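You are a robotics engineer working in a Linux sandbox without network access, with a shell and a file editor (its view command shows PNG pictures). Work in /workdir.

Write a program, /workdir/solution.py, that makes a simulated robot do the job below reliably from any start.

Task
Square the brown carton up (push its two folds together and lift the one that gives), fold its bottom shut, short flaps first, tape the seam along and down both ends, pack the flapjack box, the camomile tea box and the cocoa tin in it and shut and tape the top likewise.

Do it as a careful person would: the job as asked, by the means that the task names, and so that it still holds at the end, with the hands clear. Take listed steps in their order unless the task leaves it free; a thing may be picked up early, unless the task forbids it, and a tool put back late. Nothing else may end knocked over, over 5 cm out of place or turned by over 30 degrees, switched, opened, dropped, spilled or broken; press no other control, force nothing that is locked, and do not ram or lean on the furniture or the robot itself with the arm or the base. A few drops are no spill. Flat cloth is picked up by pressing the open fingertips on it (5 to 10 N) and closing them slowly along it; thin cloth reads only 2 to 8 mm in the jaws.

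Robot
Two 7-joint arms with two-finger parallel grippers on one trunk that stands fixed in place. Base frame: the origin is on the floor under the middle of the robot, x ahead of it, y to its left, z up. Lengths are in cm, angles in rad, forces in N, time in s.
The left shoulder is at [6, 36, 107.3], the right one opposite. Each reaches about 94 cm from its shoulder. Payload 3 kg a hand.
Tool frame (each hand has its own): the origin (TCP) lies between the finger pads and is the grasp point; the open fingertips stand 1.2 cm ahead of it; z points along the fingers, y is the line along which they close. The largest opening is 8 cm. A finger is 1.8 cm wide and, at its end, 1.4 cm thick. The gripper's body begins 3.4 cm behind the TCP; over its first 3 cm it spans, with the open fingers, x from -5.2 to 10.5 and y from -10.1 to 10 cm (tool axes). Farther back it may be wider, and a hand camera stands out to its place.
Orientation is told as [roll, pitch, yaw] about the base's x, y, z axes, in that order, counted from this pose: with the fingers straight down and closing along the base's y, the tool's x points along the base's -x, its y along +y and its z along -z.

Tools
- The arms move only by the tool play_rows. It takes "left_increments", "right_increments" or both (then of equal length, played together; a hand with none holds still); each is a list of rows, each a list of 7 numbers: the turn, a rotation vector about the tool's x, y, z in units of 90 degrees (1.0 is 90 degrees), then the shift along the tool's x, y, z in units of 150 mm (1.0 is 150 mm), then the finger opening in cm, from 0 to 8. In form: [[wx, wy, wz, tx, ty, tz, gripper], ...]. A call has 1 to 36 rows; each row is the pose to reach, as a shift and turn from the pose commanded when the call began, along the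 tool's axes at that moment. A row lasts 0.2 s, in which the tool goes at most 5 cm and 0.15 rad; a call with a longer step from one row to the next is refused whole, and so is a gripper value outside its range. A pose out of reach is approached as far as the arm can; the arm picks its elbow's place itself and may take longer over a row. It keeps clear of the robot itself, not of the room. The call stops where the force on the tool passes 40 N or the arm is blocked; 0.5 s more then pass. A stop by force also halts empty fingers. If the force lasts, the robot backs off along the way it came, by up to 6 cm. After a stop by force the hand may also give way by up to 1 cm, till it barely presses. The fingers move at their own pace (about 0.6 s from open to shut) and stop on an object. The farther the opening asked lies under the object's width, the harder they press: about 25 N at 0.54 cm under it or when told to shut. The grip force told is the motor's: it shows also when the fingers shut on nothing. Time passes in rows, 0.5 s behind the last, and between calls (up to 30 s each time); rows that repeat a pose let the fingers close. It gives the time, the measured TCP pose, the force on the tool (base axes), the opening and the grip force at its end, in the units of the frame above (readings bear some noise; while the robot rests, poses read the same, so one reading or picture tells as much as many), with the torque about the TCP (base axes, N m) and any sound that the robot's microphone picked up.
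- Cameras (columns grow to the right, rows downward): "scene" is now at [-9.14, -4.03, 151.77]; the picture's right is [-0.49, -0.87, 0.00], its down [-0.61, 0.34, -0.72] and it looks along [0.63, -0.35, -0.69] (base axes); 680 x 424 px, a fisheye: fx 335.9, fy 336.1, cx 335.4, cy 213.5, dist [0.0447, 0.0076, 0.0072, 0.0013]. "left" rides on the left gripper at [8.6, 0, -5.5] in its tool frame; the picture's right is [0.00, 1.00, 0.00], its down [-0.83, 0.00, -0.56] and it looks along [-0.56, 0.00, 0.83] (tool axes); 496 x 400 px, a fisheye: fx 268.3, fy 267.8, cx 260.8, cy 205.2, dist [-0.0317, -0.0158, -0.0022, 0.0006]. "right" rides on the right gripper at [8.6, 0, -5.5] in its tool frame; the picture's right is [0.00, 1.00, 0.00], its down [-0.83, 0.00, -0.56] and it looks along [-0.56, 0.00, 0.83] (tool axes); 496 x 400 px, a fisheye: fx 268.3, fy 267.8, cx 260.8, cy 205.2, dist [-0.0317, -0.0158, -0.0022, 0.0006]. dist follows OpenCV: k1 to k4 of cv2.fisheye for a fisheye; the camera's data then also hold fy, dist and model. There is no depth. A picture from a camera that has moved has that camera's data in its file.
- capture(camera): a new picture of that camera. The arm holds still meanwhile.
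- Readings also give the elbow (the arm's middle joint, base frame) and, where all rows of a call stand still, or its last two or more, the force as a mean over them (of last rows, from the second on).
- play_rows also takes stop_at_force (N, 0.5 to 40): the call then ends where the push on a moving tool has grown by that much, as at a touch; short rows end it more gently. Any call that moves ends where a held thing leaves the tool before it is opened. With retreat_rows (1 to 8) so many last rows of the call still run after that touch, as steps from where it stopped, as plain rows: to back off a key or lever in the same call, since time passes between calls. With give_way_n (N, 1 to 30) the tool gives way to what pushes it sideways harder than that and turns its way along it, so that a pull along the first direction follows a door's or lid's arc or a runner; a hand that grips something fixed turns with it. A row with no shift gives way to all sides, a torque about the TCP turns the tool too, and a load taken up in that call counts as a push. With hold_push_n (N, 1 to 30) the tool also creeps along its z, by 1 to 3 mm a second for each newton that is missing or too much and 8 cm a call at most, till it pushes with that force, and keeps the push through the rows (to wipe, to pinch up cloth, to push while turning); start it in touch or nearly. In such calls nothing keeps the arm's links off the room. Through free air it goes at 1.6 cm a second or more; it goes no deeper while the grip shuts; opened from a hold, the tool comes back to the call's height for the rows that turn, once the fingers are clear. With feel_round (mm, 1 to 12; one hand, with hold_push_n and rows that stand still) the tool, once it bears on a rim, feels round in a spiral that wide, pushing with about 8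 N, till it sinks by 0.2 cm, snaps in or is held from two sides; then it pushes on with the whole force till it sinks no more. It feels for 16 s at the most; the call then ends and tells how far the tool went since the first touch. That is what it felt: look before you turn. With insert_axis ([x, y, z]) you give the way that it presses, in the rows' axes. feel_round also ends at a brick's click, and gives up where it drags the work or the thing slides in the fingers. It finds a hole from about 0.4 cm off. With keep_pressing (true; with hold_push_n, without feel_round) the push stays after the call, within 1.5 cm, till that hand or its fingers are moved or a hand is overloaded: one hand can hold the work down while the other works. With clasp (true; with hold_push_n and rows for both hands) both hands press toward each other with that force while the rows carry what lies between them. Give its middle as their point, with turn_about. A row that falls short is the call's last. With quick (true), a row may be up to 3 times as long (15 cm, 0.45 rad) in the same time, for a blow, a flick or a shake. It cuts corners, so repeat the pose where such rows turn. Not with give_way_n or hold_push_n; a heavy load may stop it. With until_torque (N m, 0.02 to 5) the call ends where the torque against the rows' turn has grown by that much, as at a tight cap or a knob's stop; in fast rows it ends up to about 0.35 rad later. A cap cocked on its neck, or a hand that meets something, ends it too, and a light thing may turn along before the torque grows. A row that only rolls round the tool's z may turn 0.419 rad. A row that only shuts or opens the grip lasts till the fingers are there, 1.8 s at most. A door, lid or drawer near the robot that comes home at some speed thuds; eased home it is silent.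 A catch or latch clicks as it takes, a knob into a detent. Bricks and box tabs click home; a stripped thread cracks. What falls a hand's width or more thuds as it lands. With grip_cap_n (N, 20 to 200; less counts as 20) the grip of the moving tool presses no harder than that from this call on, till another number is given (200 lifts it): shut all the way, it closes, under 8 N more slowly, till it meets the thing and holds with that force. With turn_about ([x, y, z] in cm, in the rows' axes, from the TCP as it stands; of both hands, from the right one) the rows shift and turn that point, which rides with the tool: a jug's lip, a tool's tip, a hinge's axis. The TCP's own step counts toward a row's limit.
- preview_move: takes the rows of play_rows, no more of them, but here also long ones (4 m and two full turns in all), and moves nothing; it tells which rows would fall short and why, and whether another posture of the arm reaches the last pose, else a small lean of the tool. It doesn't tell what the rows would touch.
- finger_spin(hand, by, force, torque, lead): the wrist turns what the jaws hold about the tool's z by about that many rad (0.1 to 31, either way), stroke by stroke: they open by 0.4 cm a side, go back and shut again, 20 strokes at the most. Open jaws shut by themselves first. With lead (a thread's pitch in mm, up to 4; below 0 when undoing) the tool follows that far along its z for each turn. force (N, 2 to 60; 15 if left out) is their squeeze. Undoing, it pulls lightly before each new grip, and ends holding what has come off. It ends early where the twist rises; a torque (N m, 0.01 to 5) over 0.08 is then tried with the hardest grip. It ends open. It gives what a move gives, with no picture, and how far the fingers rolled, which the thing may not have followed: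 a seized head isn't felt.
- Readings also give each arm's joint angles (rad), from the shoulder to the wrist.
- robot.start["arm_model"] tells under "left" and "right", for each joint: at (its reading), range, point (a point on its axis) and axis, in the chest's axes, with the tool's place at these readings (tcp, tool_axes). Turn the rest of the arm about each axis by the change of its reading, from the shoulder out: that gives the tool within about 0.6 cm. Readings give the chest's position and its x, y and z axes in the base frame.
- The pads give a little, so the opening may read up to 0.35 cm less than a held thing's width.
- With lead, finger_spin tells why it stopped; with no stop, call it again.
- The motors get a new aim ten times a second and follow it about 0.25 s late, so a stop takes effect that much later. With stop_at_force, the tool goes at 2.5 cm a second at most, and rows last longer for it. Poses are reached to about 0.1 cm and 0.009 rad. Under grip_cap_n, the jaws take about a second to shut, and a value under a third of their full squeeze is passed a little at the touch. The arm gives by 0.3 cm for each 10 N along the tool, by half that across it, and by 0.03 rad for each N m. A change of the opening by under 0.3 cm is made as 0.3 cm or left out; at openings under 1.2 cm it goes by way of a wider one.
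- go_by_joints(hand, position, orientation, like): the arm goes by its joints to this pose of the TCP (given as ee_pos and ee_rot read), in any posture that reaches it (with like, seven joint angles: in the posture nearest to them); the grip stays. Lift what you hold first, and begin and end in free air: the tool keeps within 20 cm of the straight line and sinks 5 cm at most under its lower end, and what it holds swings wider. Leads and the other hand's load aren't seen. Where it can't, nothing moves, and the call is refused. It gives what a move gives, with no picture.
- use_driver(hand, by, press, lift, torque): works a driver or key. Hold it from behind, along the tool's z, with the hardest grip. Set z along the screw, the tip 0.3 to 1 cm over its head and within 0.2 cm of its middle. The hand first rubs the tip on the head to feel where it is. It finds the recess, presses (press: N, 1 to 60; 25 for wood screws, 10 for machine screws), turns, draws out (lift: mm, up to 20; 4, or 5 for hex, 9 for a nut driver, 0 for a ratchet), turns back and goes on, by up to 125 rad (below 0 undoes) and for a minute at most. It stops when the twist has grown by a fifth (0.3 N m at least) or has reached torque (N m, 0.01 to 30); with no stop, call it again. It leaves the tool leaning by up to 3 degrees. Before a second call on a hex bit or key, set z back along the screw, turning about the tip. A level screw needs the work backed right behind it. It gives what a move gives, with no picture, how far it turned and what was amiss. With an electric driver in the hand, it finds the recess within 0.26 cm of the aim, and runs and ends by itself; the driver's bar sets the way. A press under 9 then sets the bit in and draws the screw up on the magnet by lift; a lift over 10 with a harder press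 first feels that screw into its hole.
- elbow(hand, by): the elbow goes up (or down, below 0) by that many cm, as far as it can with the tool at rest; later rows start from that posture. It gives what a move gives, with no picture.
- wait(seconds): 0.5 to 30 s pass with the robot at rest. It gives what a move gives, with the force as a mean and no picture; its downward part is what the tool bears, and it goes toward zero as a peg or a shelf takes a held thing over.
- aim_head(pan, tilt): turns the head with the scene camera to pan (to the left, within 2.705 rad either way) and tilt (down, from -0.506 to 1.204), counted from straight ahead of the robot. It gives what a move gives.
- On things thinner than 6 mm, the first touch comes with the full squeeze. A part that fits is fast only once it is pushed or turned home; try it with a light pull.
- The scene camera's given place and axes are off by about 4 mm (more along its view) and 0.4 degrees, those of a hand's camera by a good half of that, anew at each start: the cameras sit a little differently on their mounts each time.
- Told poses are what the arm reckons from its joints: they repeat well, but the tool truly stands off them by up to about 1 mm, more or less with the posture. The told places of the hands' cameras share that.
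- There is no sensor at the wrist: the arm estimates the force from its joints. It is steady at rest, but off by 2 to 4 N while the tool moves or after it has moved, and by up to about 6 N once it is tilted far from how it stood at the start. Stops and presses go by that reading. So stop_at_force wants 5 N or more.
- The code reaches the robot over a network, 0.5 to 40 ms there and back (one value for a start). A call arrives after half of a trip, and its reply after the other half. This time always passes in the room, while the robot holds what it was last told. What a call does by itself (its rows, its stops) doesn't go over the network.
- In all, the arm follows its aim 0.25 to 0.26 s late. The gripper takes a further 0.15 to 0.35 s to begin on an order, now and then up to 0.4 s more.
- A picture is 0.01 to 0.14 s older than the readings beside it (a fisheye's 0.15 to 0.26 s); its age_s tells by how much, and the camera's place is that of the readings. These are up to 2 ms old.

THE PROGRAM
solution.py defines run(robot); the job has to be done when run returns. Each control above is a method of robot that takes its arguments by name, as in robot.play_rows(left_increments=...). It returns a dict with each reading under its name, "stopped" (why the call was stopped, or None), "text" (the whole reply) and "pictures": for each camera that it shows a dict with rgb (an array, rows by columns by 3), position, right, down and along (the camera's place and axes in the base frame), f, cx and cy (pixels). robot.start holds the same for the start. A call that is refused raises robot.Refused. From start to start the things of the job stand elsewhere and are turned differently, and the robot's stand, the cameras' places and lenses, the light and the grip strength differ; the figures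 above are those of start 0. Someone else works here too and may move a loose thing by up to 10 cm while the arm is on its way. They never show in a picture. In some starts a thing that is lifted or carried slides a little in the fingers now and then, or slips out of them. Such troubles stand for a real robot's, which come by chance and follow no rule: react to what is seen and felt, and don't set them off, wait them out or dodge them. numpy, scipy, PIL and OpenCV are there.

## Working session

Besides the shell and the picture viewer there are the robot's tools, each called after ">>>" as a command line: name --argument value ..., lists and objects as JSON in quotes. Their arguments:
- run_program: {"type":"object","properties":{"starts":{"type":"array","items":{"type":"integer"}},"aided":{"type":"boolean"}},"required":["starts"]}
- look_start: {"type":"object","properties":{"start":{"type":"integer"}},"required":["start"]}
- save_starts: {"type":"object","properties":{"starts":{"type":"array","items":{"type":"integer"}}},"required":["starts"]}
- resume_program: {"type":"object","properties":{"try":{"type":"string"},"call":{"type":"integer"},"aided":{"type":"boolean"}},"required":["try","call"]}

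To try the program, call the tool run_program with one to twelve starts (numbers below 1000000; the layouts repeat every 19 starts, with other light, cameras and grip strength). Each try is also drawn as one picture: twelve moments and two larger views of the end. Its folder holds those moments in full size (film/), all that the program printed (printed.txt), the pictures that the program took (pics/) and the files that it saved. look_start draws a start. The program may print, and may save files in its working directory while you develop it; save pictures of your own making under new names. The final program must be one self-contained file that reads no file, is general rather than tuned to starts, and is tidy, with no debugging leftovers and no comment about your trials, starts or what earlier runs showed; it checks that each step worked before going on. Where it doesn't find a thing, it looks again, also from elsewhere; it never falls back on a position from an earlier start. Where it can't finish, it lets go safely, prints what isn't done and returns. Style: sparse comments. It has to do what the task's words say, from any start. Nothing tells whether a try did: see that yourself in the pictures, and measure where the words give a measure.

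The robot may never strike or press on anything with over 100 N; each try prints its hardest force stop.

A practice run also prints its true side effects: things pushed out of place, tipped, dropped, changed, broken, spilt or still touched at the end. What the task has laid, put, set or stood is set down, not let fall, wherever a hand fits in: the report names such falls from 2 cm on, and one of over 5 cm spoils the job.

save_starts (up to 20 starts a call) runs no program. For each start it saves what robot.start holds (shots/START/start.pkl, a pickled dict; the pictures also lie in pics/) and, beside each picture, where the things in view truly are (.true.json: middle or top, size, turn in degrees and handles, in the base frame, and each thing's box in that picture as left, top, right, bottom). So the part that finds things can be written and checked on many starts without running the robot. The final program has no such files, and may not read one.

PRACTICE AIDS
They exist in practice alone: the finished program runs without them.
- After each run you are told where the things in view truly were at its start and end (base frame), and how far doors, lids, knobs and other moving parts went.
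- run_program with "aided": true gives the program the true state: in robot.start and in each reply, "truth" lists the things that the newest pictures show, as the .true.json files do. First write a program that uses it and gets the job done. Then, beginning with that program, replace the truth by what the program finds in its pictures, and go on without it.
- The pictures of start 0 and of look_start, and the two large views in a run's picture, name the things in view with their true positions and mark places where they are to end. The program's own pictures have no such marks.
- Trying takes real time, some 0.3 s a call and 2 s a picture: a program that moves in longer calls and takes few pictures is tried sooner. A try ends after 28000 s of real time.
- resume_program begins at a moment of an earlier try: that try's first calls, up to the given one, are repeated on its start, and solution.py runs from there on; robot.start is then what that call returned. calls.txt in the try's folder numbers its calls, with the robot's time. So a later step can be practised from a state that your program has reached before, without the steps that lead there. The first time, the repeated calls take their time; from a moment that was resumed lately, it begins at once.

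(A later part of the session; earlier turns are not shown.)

```bash
cd /workdir; for r in 3 7 9 12; do d=runs/068_start$r; n=$(grep "packed.*flap" $d/log.txt | tail -1 | awk '{print $1}'); echo "## $r $(grep 'packed' $d/log.txt | cut -c1-50 | tr '\n' '|')"; awk -v n=$n '$1>=n-9 && $1<=n {printf "%s:%.1f ", $1, $2-p} {p=$2}' $d/calls.txt; echo; done
echo drift; for d in runs/06[248]_*; do awk '/== 4/{p=1} /== 5/{p=0} p && / carton [0-9]/{ split($0,a,"true bottom up "); split(a[2],b," "); if (k++<4) printf "%s %s  ", b[1], b[2]}' $d/log.txt; echo -n " || "; awk '/== 9/{p=1} p && / carton [0-9]/{ split($0,a,"true upright "); split(a[2],b," "); if (k++<4) printf "%s%s  ", b[2], k==1? " " b[4] b[5] :""}' $d/log.txt; echo; done; grep -h "^    3.0," runs/064*/log.txt | head -4;  grep -h "^    14.0," runs/064*/log.txt | head -4
```

```text
## 3   308 packed 0.55 coco (55.7,0.6) 0 h5.6  |  327 packed 0.94 flap (61.8,-3.4) 61 h4.2  |  346 packed 1.36 camo (62.4,-3.3) 62 h4.8  |
318:4.0 319:1.7 320:3.7 321:3.1 322:1.4 323:1.1 324:2.6 325:1.3 326:1.0 327:0.1 
## 7   319 packed 0.54 coco (55.3,1.5) 0 h5.6  |  338 packed 1.02 flap (61.3,-2.6) 62 h4.2  |  357 packed 1.35 camo (62.3,-2.9) 62 h4.8  |
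329:3.9 330:1.7 331:3.3 332:3.1 333:2.4 334:0.9 335:2.9 336:1.3 337:1.1 338:0.0 
## 9   319 packed 0.59 coco (57.1,0.8) 0 h5.6  |  337 packed -1.00 None  |  357 packed -1.00 None  |  379 packed 0.96 flap (61.8,-3.6) 62 h4.2  |  398 packed 1.38 camo (62.5,-3.4) 62 h4.8  |
370:3.9 371:2.6 372:3.7 373:3.1 374:1.3 375:1.1 376:2.6 377:1.3 378:1.0 379:0.0 
## 12   394 packed 0.52 coco (56.0,1.8) 0 h5.6  |  413 packed 1.05 flap (60.9,-2.9) 62 h4.2  |  432 packed 1.33 camo (61.7,-2.6) 62 h4.8  |
404:3.9 405:2.5 406:3.3 407:2.9 408:1.2 409:1.1 410:2.5 411:1.3 412:1.0 413:0.0 
drift
(61.7,-3.2) -28.0  (62.3,-2.7) -34.0  (62.9,-2.5) -36.0  (64.6,-2.8) -42.0   || -27.0 r-2l-1  -26.0  -26.0  -27.0  
(61.8,-3.0) -28.0  (62.0,-2.6) -31.0  (62.3,-2.2) -34.0  (63.8,-2.6) -40.0   || -30.0 r0l-1  -30.0  -29.0  -29.0  
(62.4,-3.0) -28.0  (62.5,-2.6) -30.0  (62.3,-1.6) -33.0  (64.0,-1.8) -40.0   || -29.0 r0l-3  -27.0  -26.0  -28.0  
(62.1,-3.2) -28.0  (62.2,-2.9) -31.0  (62.5,-2.3) -29.0  (63.7,-3.0) -34.0   || -28.0 r-1l-1  -27.0  -30.0  -35.0  
(61.9,-3.2) -28.0  (62.3,-2.8) -32.0  (62.4,-2.2) -33.0  (63.8,-2.5) -40.0   || -26.0 r-4l2  -26.0  -27.0  -33.0  
(62.0,-3.2) -28.0  (62.3,-2.5) -32.0  (62.7,-2.3) -32.0  (64.2,-2.6) -38.0   || 
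(62.3,-3.2) -28.0  (62.7,-2.6) -33.0  (62.3,-1.4) -34.0  (63.9,-1.5) -40.0   || 
(62.4,-3.3) -28.0  (62.6,-2.9) -31.0  (62.6,-2.4) -33.0  (64.3,-2.7) -40.0   || -28.0 r-1l-1  -28.0  -27.0  -30.0  
(61.9,-3.0) -28.0  (62.0,-2.6) -30.0  (61.9,-1.7) -34.0  (63.6,-1.8) -38.0   || -28.0 r-0l-1  -27.0  -27.0  -31.0  
(62.2,-3.1) -28.0  (62.2,-3.0) -30.0  (62.3,-2.5) -32.0  (63.5,-3.2) -35.0   || 
(62.0,-3.2) -28.0  (62.3,-2.9) -31.0  (62.2,-2.2) -33.0  (63.7,-2.5) -39.0   || -28.0 r-6l5  -27.0  -27.0  -27.0  
(61.9,-3.0) -28.0  (62.2,-2.4) -32.0  (62.1,-1.3) -34.0  (63.6,-2.0) -40.0   || 
(61.8,-3.0) -28.0  (62.0,-2.7) -31.0  (63.3,-2.2) -30.0  (64.9,-2.5) -35.0   || -28.0 r-1l-0  -28.0  -26.0  -29.0  
    3.0,0.5,2 d0.09,0.35 F-1,9 T0.26 w2.20 L20 rr
    3.0,0.6,2 d0.10,0.33 F2,8 T0.23 w2.20 L21 rr
    3.0,0.8,2 d0.10,0.39 F-0,5 T0.38 w2.19 L20 rr
    3.0,0.6,2 d0.11,0.40 F-0,6 T0.31 w2.19 L17 rr
    14.0,-5.0,-70 d0.03,-0.22 F-2,-1 T0.03 w2.20 L20 
    14.0,-4.5,-65 d0.12,-0.04 F-2,-1 T-0.05 w2.20 L19 
    14.0,-5.0,-70 d-0.01,-0.27 F-2,-3 T0.05 w2.19 L21 
    14.0,-4.5,-65 d-0.05,-0.19 F-3,-4 T0.05 w2.19 L18 
```

```bash
cd /workdir; sed -n 1,40p dev/kin.py | cut -c1-170; grep -A3 "fell short" runs/068_start10/log.txt | head -3 | cut -c1-200;  grep -B3 "fell short" runs/068_start10/log.txt | head -4 | cut -c1-200; python dev/v.py 3 1.0 068_start8:216 068_start10:437 068_start12:586 2>&1 | tail -1; ls runs/068_start1[02]/*scene.pkl | tr '\n' ' '
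```

```text
import pickle, sys
sys.path.insert(0,'/workdir/dev')
from lib import *
S=pickle.load(open('/workdir/shots/1/start.pkl','rb'))
M=S['arm_model']; CH=V(0,0,107.3)
def rv(a,t):
    K=np.array([[0,-a[2],a[1]],[a[2],0,-a[0]],[-a[1],a[0],0]])
    return np.eye(3)+np.sin(t)*K+(1-np.cos(t))*K@K
class Kin:
    def __init__(s,h):
        m=M[h]; s.h=h
        s.at=np.array(m['at']); s.rng=np.array(m['range']); s.pt=np.array(m['point'])+CH
        s.ax=np.array([unit(a) for a in m['axis']]); s.tcp=np.array(m['tcp'])+CH
        s.R=Rot.from_matrix(np.array(m['tool_axes']).T).as_matrix()
    def fk(s,q,full=False):
        R=np.eye(3); t=np.zeros(3); P=[];Ax=[]
        for i in range(7):
            P.append(R@s.pt[i]+t); Ax.append(R@s.ax[i])
            Ri=rv(s.ax[i],q[i]-s.at[i]); t=R@(s.pt[i]-Ri@s.pt[i])+t; R=R@Ri
        p=R@s.tcp+t; Rt=R@s.R
        return (p,Rt,np.array(P),np.array(Ax)) if full else (p,Rt)
    def ik(s,p,R,q0,pull=None,it=80,margin=0.08):
        q=np.array(q0,float); lo,hi=s.rng[:,0]+margin,s.rng[:,1]-margin
        for k in range(it):
            pp,RR,P,Ax=s.fk(q,True)
            e=np.r_[(p-pp)/30,Rot.from_matrix(R@RR.T).as_rotvec()]
            J=np.vstack([np.cross(Ax,pp-P).T/30,Ax.T])
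            Ji=J.T@np.linalg.inv(J@J.T+1e-3*np.eye(6))
            dq=Ji@e
            if k<it-10:
                u=(2*q-lo-hi)/(hi-lo); g=-0.25*u**7
                if pull is not None: g=g+0.1*(pull-q)
                dq+=(np.eye(7)-Ji@J)@g
            n=np.abs(dq).max()
            if n>0.3: dq*=0.3/n
            q=np.clip(q+dq,lo,hi)
        pp,RR=s.fk(q)
        return q,np.linalg.norm(p-pp),np.degrees(angle_between(R,RR))
    def margin(s,q): return np.minimum(q-s.rng[:,0],s.rng[:,1]-q)
    def sols(s,p,R,n=24,seed=0):
Trouble: the left hand fell short
  46 flat_carton 1.36 lying (65.4,-16.9) -49.1 sk2   | true lying (65.6,-16.6) -49.0 sk2  
  SHORT 47 ['left hand out of rean: row 12 (row 12: the arm would meet the other arm; short by 0.5 cm and 0.017 rad)']
  39 flat_carton 1.37 lying (65.4,-16.9) -49.1 sk2   | true lying (65.6,-16.6) -49.0 sk2  
  SHORT 40 ['left hand out of rean: row 12 (row 12: the arm would meet the other arm; short by 0.8 cm and 0.017 rad)']
  at 40 ['run:1758', 'square_up:1084', 'slide_flat:1001', 'go:806', 'travel:222', 'play:1776'] [ 0.1  2.1 -1. ] [ 1.8 -0.8  1. ] 3.01 2.98 [ 61.8 -11.2  90.2] [ 79.1 -32.8  77.6]
Trouble: the left hand fell short
IndexError: list index out of range
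runs/068_start10/041_scene.pkl runs/068_start10/048_scene.pkl runs/068_start10/055_scene.pkl runs/068_start10/186_scene.pkl runs/068_start10/187_scene.pkl runs/068_start10/295_scene.pkl runs/068_start10/296_scene.pkl runs/068_start10/389_scene.pkl runs/068_start10/392_scene.pkl runs/068_start10/437_scene.pkl runs/068_start10/443_scene.pkl runs/068_start10/449_scene.pkl runs/068_start12/034_scene.pkl runs/068_start12/041_scene.pkl runs/068_start12/048_scene.pkl runs/068_start12/055_scene.pkl runs/068_start12/062_scene.pkl runs/068_start12/069_scene.pkl runs/068_start12/076_scene.pkl runs/068_start12/082_scene.pkl runs/068_start12/087_scene.pkl runs/068_start12/094_scene.pkl runs/068_start12/100_scene.pkl runs/068_start12/107_scene.pkl runs/068_start12/257_scene.pkl runs/068_start12/258_scene.pkl runs/068_start12/499_scene.pkl runs/068_start12/500_scene.pkl runs/068_start12/584_scene.pkl runs/068_start12/585_scene.pkl runs/068_start12/596_scene.pkl runs/068_start12/605_scene.pkl runs/068_start12/614_scene.pkl 
```

```bash
cd /workdir; python dev/v.py 4 0.8 068_start10:041 392 437 068_start12:034 585 614 068_start8:218 068_start9:357 2>&1 | tail -1; ls runs/068_start8/*scene.pkl | tr '\n' ' '; grep -v "^    grip" runs/068_start10/log.txt | awk '/Trouble: drop/{p++} p==2' | cut -c1-130 | sed -n '9,30p';  awk '/== 7/{p=1} p' runs/068_start9/log.txt | cut -c1-190 | sed -n '6,20p'
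```

```text
IndexError: list index out of range
runs/068_start8/164_scene.pkl runs/068_start8/165_scene.pkl runs/068_start8/216_scene.pkl runs/068_start8/305_scene.pkl runs/068_start8/306_scene.pkl runs/068_start8/382_scene.pkl runs/068_start8/383_scene.pkl runs/068_start8/394_scene.pkl runs/068_start8/402_scene.pkl   347 gun 0.76 (77.9,-46.2) 170.2 TILT 180  | true None 
  357 gun 0.74 (72.9,-47.2) 170.2 TILT 180  | true (73.2,-47.1) 172.0 TILT 180 
  368 gun 0.50 (66.0,-43.7) -101.6 TILT 180  | true (65.9,-43.7) -100.0 TILT 180 
  381 gun 1.10 (65.9,-44.2) -101.2   | true (66.1,-44.3) -102.0  
    14.0,-5.0,-70 d-0.07,-0.21 F-0,-1 T0.02 w2.18 L2 r
  at 388 ['run:1758', '<lambda>:1605', 'seal:1426', 'run_tape:1382', 'feel:1375', 'require:24'] [-0.3  2.9  3.1] [ 2.6 -0.2 -1.2] 
Trouble: the roller missed the carton
  399 gun 1.19 (88.1,-4.4) 155.4   | true (88.7,-4.1) 155.0  
  402 gun 1.20 (88.0,-4.4) 154.7   | true (88.7,-4.1) 155.0  
  410 gun 1.26 (78.3,-22.6) 160.0   | true (78.7,-22.6) 160.0  
  420 gun 1.03 (69.3,-41.2) 133.6   | true (69.6,-41.7) 132.0  
  431 gun 1.06 (66.1,-43.5) -99.3   | true (66.3,-43.6) -100.0  
  436 carton 0.67 None  | true bottom up (69.7,15.6) 18.0 sk87 r90 l90 n90 f90 3s
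  at 436 ['run:1758', '<lambda>:1605', 'seal:1422', 'see_carton:835', 'require:24'] [-0.9  1.3  2.5] [ 0.5 -0.4  1.6] 8.0 8.0 [ 55
Trouble: the carton is not to be made out
  442 carton 0.67 None  | true bottom up (69.7,15.6) 18.0 sk87 r90 l90 n90 f90 3s
  at 442 ['run:1758', '<lambda>:1605', 'seal:1422', 'see_carton:835', 'require:24'] [-0.6  1.2  2.5] [ 0.6 -1.   1. ] 8.0 8.0 [ 55
Trouble: the carton is not to be made out
  448 carton 0.68 None  | true bottom up (69.7,15.6) 18.0 sk87 r90 l90 n90 f90 4s
  at 448 ['run:1758', '<lambda>:1605', 'seal:1422', 'see_carton:835', 'require:24'] [0.  3.1 0.1] [0.9 0.1 0.8] 8.0 8.0 [ 55.2  15
Trouble: the carton is not to be made out
FAILED shut and tape the bottom
  323 carton 1.22 upright (62.4,-3.4) -27.5 sk89 r-58 l-58 f2 n0  | true upright (62.2,-3.2) -28.0 sk87 r-58 l-57 n0 f-1 3s
  327 item 0.90 flap (65.9,32.9) 92 h4.2  | true flap (65.9,33.0) -88 h4.2 
    grip left 4.58 18.8
  STOP 331 stopped in row 4 (left hand): the held thing left the tool; the commanded pose is now the measured one
  at 331 ['pack:1544', 'put_in:1513', 'play:1776', 'play:175', 'check_holds:193'] [2.5 0.5 2.5] [-1.1  2.3 -0.1] 3.38 7.98 [70.4 25.7 85.6] [ 56.  -42.  108.1]
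Trouble: a thing slipped out of the left hand
  337 packed -1.00 None  
  340 item 0.73 flap (66.5,32.7) 88 h4.2  | true flap (66.5,32.8) -91 h4.2 
  344 carton 1.25 upright (62.5,-3.3) -28.1 sk88 r-58 l-58 f2 n-3  | true upright (62.2,-3.2) -28.0 sk87 r-58 l-57 n0 f-1 3s
  348 item 0.86 flap (66.5,32.7) 88 h4.2  | true flap (66.5,32.8) -91 h4.2 
    grip left 0.02 0.2
  at 351 ['pack:1544', 'put_in:1501', 'take:894', 'gr:1740', 'grip:240', 'require:24'] [0.  0.2 2.1] [-0.8  1.1  0.6] 0.02 7.98 [66.5 34.  77.8] [ 56. -42. 108.]
Trouble: the left hand missed its hold
  357 packed -1.00 None  
  360 item 0.65 flap (57.9,34.6) 87 h4.2  | true flap (58.1,34.7) -95 h4.2 
```

```bash
cd /workdir; python dev/v.py 4 0.8 068_start10:041 392 437 068_start12:034 585 614 068_start8:216 383 2>&1 | tail -1
```

```text
(no output)
```

View /tmp/a.png

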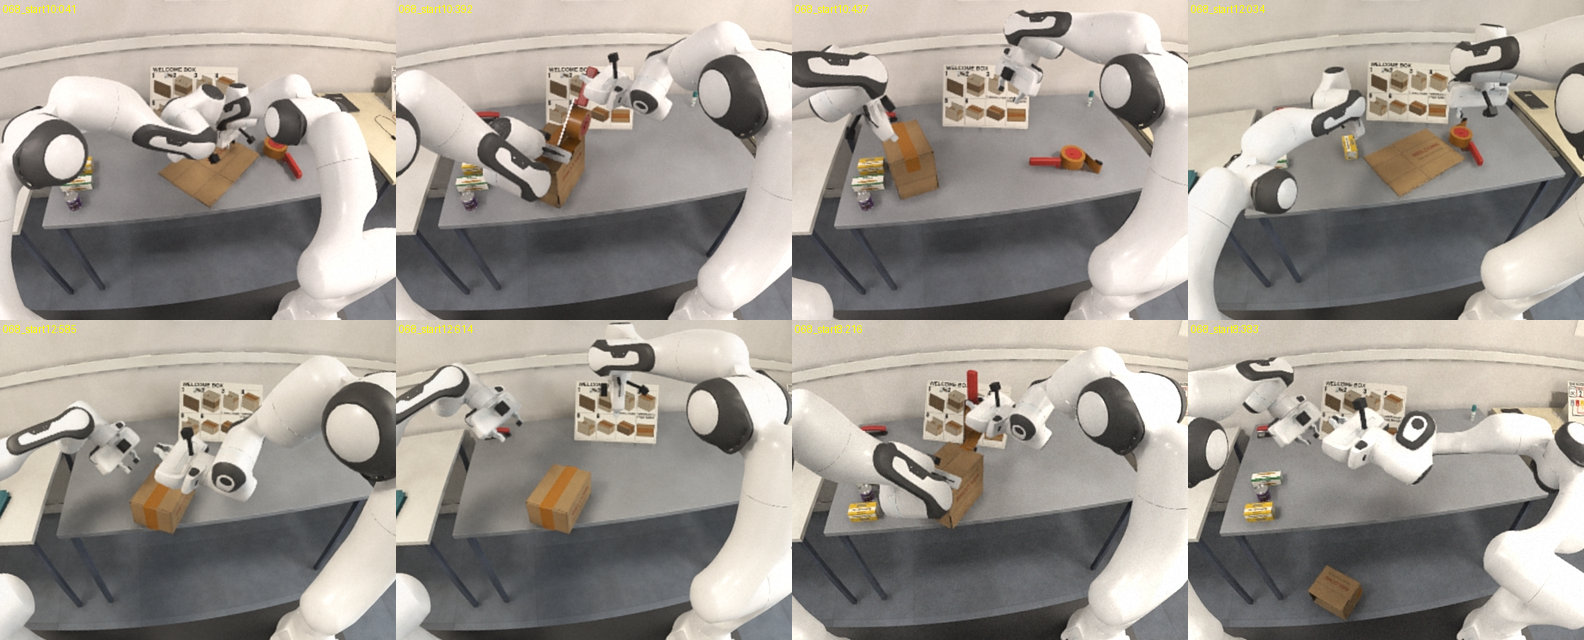

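```bash
cd /workdir; grep -h -B2 "slipped out" runs/*/log.txt | grep "  at " | sed -E 's/.*\] ([0-9.]+ [0-9.]+ \[.*)/\1/' | cut -c1-70; grep -B2 "slipped out" runs/*/log.txt | grep "  at " | cut -c1-100; ls -d runs/049*; tail -12 runs/049*/printed.txt | cut -c1-170; tail -8 runs/049*/calls.txt | tr '\n' ' '; grep -n "def gun_down" -A14 dev/h.py | cut -c1-170
```

```text
0.0 7.99 [59.4 31.2 79.8] [ 56.  -42.  108.1]
3.84 8.02 [63.1 18.3 83.9] [ 56.  -41.9 107.9]
3.9 8.0 [81.7 14.  83. ] [ 56.  -41.9 108. ]
3.94 8.0 [74.9 33.  80.2] [ 56.  -41.9 108. ]
3.38 7.98 [70.4 25.7 85.6] [ 56.  -42.  108.1]
runs/062_start2/log.txt-  at 33 ['clear_table:899', 'park:868', 'set_aside:885', 'play:175', 'check_
runs/066_start18/log.txt-  at 33 ['clear_table:946', 'park:915', 'set_aside:932', 'play:175', 'check
runs/068_start9/log.txt-  at 23 ['clear_table:962', 'park:931', 'set_aside:948', 'play:1776', 'play:
runs/068_start9/log.txt-  at 36 ['clear_table:962', 'park:931', 'set_aside:948', 'play:1776', 'play:
runs/068_start9/log.txt-  at 331 ['pack:1544', 'put_in:1513', 'play:1776', 'play:175', 'check_holds:
runs/049_start1
-12.0 -4.0 82: F-4,-1 T0.49 w2.36 q-12.18,-4.12 L-2,14 r 
-12.0 -5.5 82: F-4,-1 T0.50 w2.36 q-12.18,-5.56 L-2,14 rS 
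-12.0 -5.5 60: F-2,-3 T0.23 w2.36 q-11.87,-5.36 L-2,14  
-12.0 -5.5 45: F0,-2 T0.21 w2.36 q-11.88,-5.36 L-2,14  
-12.0 -5.5 38: F-1,2 T0.35 w2.36 q-12.06,-5.42 L-2,14  
-12.0 -5.5 32: F-7,4 T0.64 w2.36 q-12.40,-5.38 L-2,14  
-12.0 -5.5 26: F-7,4 T0.64 w2.36 q-12.45,-5.36 L-0,14  
-15.0 -5.5 36: F1,-1 T0.23 w2.32 q-14.91,-5.49 L-2,14  
-17.0 2.0 10: F-1,0 T0.27 w2.20 q-16.81,2.06 L-1,13 S 
down FR[-1.5  0.1  0. ] FL[-0.7  2.4  1.6] T[-0.17  0.01 -0.05] w6.04 c[ 9.4 -2.7  2.5] piv -23.2 tw -68.5 btf=90 fbf=90 ftf=90 ([61.3, -10.3, 79.7], 150.0)  
 btf=90 fbf=90 ftf=90 lbf=90 ltf=90 lw=87 rtf=90 rw=87 ([61.3, -10.3, 79.7], 150.0, 90) FL [-2.2  3.1 -1.3] FR [ 0.4  0.1 -1.6]
   M [64.8  -3.45 74.  ] items {'camo': (np.float64(0.9), np.float64(1.7), 76.8, 0), 'coco': (np.float64(-7.3), np.float64(0.8), 77.5, 0)}
482 667.8 s play_rows 483 667.8 s capture 484 669.4 s play_rows 485 669.4 s capture 486 674.3 s go_by_joints 487 674.3 s capture 488 676.8 s go_by_joints 489 676.8 s capture 138:def gun_down(A,r):
139-    low=[(p,R@rot(Y,BETA)) for p,R in [gun_lift(r,-100,th) for th in (55,45,35,25,15,5,0)]]
140-    A.via('right',[(low[0][0]+Z*5,low[0][1]),low[0]],step=3,turn=0.1)
141-    A.via('right',low[1:],step=2,turn=0.1); A.grip('right',6.0); show(A,'down')
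142-    A.move('right',A.p['right']+Z*20)
143-def tape(A,M,s,top,far):
144-    t=np.cross(Z,s)
145-    def G(x,z,l,step=0.5,**kw):
146-        held=A.p['left'],A.R['left']
147-        st=A.move('right',*gp(M+s*x+Z*(top-74+z),t,l),step=step,turn=0.06 if step<1 else 0.12,**kw)
148-        F=A.force('right'); T=rot(Y,BETA)@A.ori('right').T@np.array(A.last['right_torque'])
149-        q=roller_at(A)-M
150-        print('%.1f %.1f %d:'%(x,z,l),'F%.0f,%.0f T%.2f w%.2f q%.2f,%.2f L%.0f,%.0f %s'%(F@s,F[2],T[2],A.width('right'),q@s,q[2]+74-top,A.force('left')@s,A.force('lef
151-        if st: A.sync('left'); A.move('left',*held)
152-        return q@s,q[2]+74-top
```

```bash
cd /workdir && ls && wc -l src/*.py
```

```text
dev
mk.py
pics
runs
shots
solution.py
src
start0
  252 src/a_base.py
  100 src/b_things.py
  379 src/c_see.py
    9 src/c_truth.py
  880 src/d_job.py
   13 src/e_run.py
  151 src/z_dev.py
 1784 total
```

```bash
cd /workdir && cat src/a_base.py
```

```text
"""Square up a flat carton, seal its bottom, pack three things and seal its top."""
from contextlib import suppress
from dataclasses import dataclass, field, replace

import cv2
import numpy as np
from scipy.spatial.transform import Rotation

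# Lengths are in cm and angles in degrees.
X, Y, Z = np.eye(3)
HANDS = ('left', 'right')
TABLE = 74.0
STRAIGHT_DOWN = np.diag([-1.0, 1.0, -1.0])
SHOULDER = {'left': np.array([6, 36, 107.3]), 'right': np.array([6, -36, 107.3])}
MIDDLE_YAW = {'left': -55, 'right': 45}


class Trouble(Exception):
    """A step did not go as planned."""


def require(condition, complaint):
    if not condition:
        raise Trouble(complaint)


def V(*values):
    return np.array(values, float)


def unit(v):
    return v / np.linalg.norm(v)


def cs(angle):
    return np.cos(np.radians(angle)), np.sin(np.radians(angle))


def toward(angle):
    return V(*cs(angle), 0)


def heading(v):
    return np.degrees(np.arctan2(v[1], v[0]))


def wrap(angle, middle=0, period=360):
    return (angle - middle + period / 2) % period + middle - period / 2


def at_height(p, z):
    return V(p[0], p[1], z)


def apart(p, q):
    return np.hypot(p[0] - q[0], p[1] - q[1])


def rot(axis, angle):
    return Rotation.from_rotvec(unit(axis) * np.radians(angle)).as_matrix()


def turn_between(Ra, Rb):
    return Rotation.from_matrix(Ra.T @ Rb).as_rotvec()


def blend(Ra, Rb, share):
    return Ra @ Rotation.from_rotvec(turn_between(Ra, Rb) * share).as_matrix()


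def frame(z, x):
    z = unit(z)
    x = unit(x - z * (x @ z))
    return np.column_stack([x, np.cross(z, x), z])


def down(yaw, pitch=0):
    """Fingers down; yaw 0 has the camera toward the robot, and pitch raises the camera."""
    return rot(Z, yaw) @ STRAIGHT_DOWN @ rot(Y, pitch)


def leaning(side, tilt, camera_below=True):
    """Fingers down, with the wrist leaning toward a side."""
    return down(heading(side) + 180, -tilt) if camera_below else down(heading(side), tilt)


def yaw_of(R):
    q = Rotation.from_matrix(R @ STRAIGHT_DOWN).as_quat()
    return 2 * np.degrees(np.arctan2(q[2], q[3]))


@dataclass
class Pose:
    p: np.ndarray
    R: np.ndarray
    gap: float = None

    def __add__(self, shift):
        return Pose(self.p + shift, self.R, self.gap)

    def __sub__(self, shift):
        return self + -shift

    def at(self, z):
        return Pose(at_height(self.p, z), self.R, self.gap)

    def opened(self, gap):
        return Pose(self.p, self.R, gap)


def tip_at(point, R, edge=0.0, gap=0.0):
    """The pose that puts the fingertips, or their edge at tool x = edge, on a point."""
    return Pose(point - R @ V(edge, 0, 1.2), R, gap)


def spare_reach(hand, pose):
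    wrist = pose.p - 21 * pose.R[:, 2] - SHOULDER[hand]
    along = wrist @ pose.R[:, 2]
    return 71 - np.hypot(along, np.linalg.norm(wrist - along * pose.R[:, 2]) - 8.8)


class Arms:
    """Turns poses in the base frame into rows, and keeps track of what each hand was told."""

    def __init__(self, robot):
        self.robot, self.reply, self.settled = robot, robot.start, None
        self.aim = {h: self.measured(h).opened(8.0) for h in HANDS}
        self.held = dict.fromkeys(HANDS, 0.0)

    def measured(self, hand):
        R = Rotation.from_euler('xyz', self.reply[hand + '_ee_rot']).as_matrix()
        return Pose(V(*self.reply[hand + '_ee_pos']), R @ STRAIGHT_DOWN)

    def force(self, hand):
        return V(*self.reply[hand + '_contact_force'])

    def width(self, hand):
        return self.reply[hand + '_width']

    def heard(self, sound):
        return any(sound in line for line in self.reply['text'].split('\n') if 'heard' in line)

    def sync(self, *hands):
        for h in hands:
            self.aim[h] = self.measured(h).opened(self.aim[h].gap)

    def row(self, hand, pose):
        aim = self.aim[hand]
        turn = turn_between(aim.R, pose.R) / (np.pi / 2)
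        return [float(v) for v in (*turn, *(aim.R.T @ (pose.p - aim.p) / 15), pose.gap)]

    def path(self, hand, ways, step, turn):
        last, poses = self.aim[hand], []
        for way in ways:
            gap = last.gap if way.gap is None else way.gap
            count = int(np.ceil(max(0.1, np.linalg.norm(way.p - last.p) / step,
                                    np.linalg.norm(turn_between(last.R, way.R)) / turn)))
            poses += [Pose(last.p + (way.p - last.p) * k / count, blend(last.R, way.R, k / count), gap)
                      for k in range(1, count + 1)]
            last = poses[-1]
        return poses

    def play(self, ways, step=4.0, turn=0.14, **options):
        paths = {h: self.path(h, w, step, turn) for h, w in ways.items()}
        count = max(map(len, paths.values()), default=0)
        paths = {h: p + p[-1:] * (count - len(p)) for h, p in paths.items()}
        for first in range(0, count, 36):
            part = {h: p[first:first + 36] for h, p in paths.items()}
            self.reply = self.robot.play_rows(
                **{h + '_increments': [self.row(h, pose) for pose in p] for h, p in part.items()}, **options)
            self.aim.update({h: p[-1] for h, p in part.items()})
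            stopped = self.reply['stopped']
            if stopped:
                self.sync(*HANDS)
            self.check_holds()
            if stopped:
                require('as much as was asked' in stopped, stopped)
                return True
            for h in part:
                if h + ' hand out of reach' in self.reply['text']:
                    self.sync(h)
                    goal, got = part[h][-1], self.aim[h]
                    require(np.linalg.norm(goal.p - got.p) < 1.5 and
                            np.linalg.norm(turn_between(goal.R, got.R)) < 0.15, f'the {h} hand fell short')
        return False

    def check_holds(self):
        for h in HANDS:
            lost = f'({h} hand): the held thing left' in (self.reply['stopped'] or '')
            if self.held[h] and (lost or self.width(h) < self.held[h] * 0.4):
                self.held[h] = 0.0
                self.sync(h)
                raise Trouble(f'a thing slipped out of the {h} hand')

    def move(self, hand, *ways, **options):
        return self.play({hand: ways}, **options)

    def both(self, left, right, **options):
        return self.play({'left': left, 'right': right}, **options)

    def touch(self, hand, pose, force=5, step=0.2):
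        return self.move(hand, pose, step=step, stop_at_force=force)

    def approach(self, hand, pose):
        """The last stretch toward a loose thing, which may not be where it was."""
        require(not self.touch(hand, pose, 8, 0.3), f'something is in the way of the {hand} hand')

    def unwound(self, hand, ways):
        """Adds poses so that the wrist turns the way round that its joint allows."""
        last, poses = self.aim[hand], []
        for way in ways:
            a, b = (wrap(yaw_of(R), MIDDLE_YAW[hand]) for R in (last.R, way.R))
            for share in (1 / 3, 2 / 3) if abs(a - b) > 90 else ():
                tilt = blend(rot(Z, -a) @ last.R, rot(Z, -b) @ way.R, share)
                poses.append(Pose(last.p + (way.p - last.p) * share, rot(Z, a + (b - a) * share) @ tilt, way.gap))
            poses.append(way)
            last = way
        return poses

    def travel(self, step=4.0, **ways):
        """Goes through free air."""
        self.play({h: self.unwound(h, w) for h, w in ways.items()}, step=step)
        self.sync(*ways)

    def repose(self, hand, pose, joints):
        """Goes by the joints to a pose, in the posture nearest to the given one."""
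        R = pose.R @ STRAIGHT_DOWN
        yaw = np.arctan2(R[1, 0], R[0, 0])
        R = rot(Z, -np.degrees(yaw)) @ R
        angles = np.arctan2(-R[1, 2], R[1, 1]), np.arctan2(-R[2, 0], R[0, 0]), yaw
        self.reply = self.robot.go_by_joints(hand=hand, position=pose.p.tolist(),
                                             orientation=[float(a) for a in angles], like=list(joints))
        self.sync(hand)

    def off_posture(self, hand, joints):
        return np.abs(V(*self.reply[hand + '_joint angles']) - joints).max()

    def grip(self, hand, width, slack, force=200):
        self.move(hand, self.aim[hand].opened(0.0), grip_cap_n=force)
        require(abs(self.width(hand) - width) < slack, f'the {hand} hand missed its hold')
        self.held[hand] = self.width(hand)

    def release(self, hand, gap=8.0):
        self.held[hand] = 0.0
        self.move(hand, self.aim[hand].opened(min(gap, 8.0)))

    def picture(self, camera):
        if self.reply is not self.settled:
            self.reply = self.settled = self.robot.wait(seconds=0.5)
        return self.robot.capture(camera=camera)['pictures'][camera]
```

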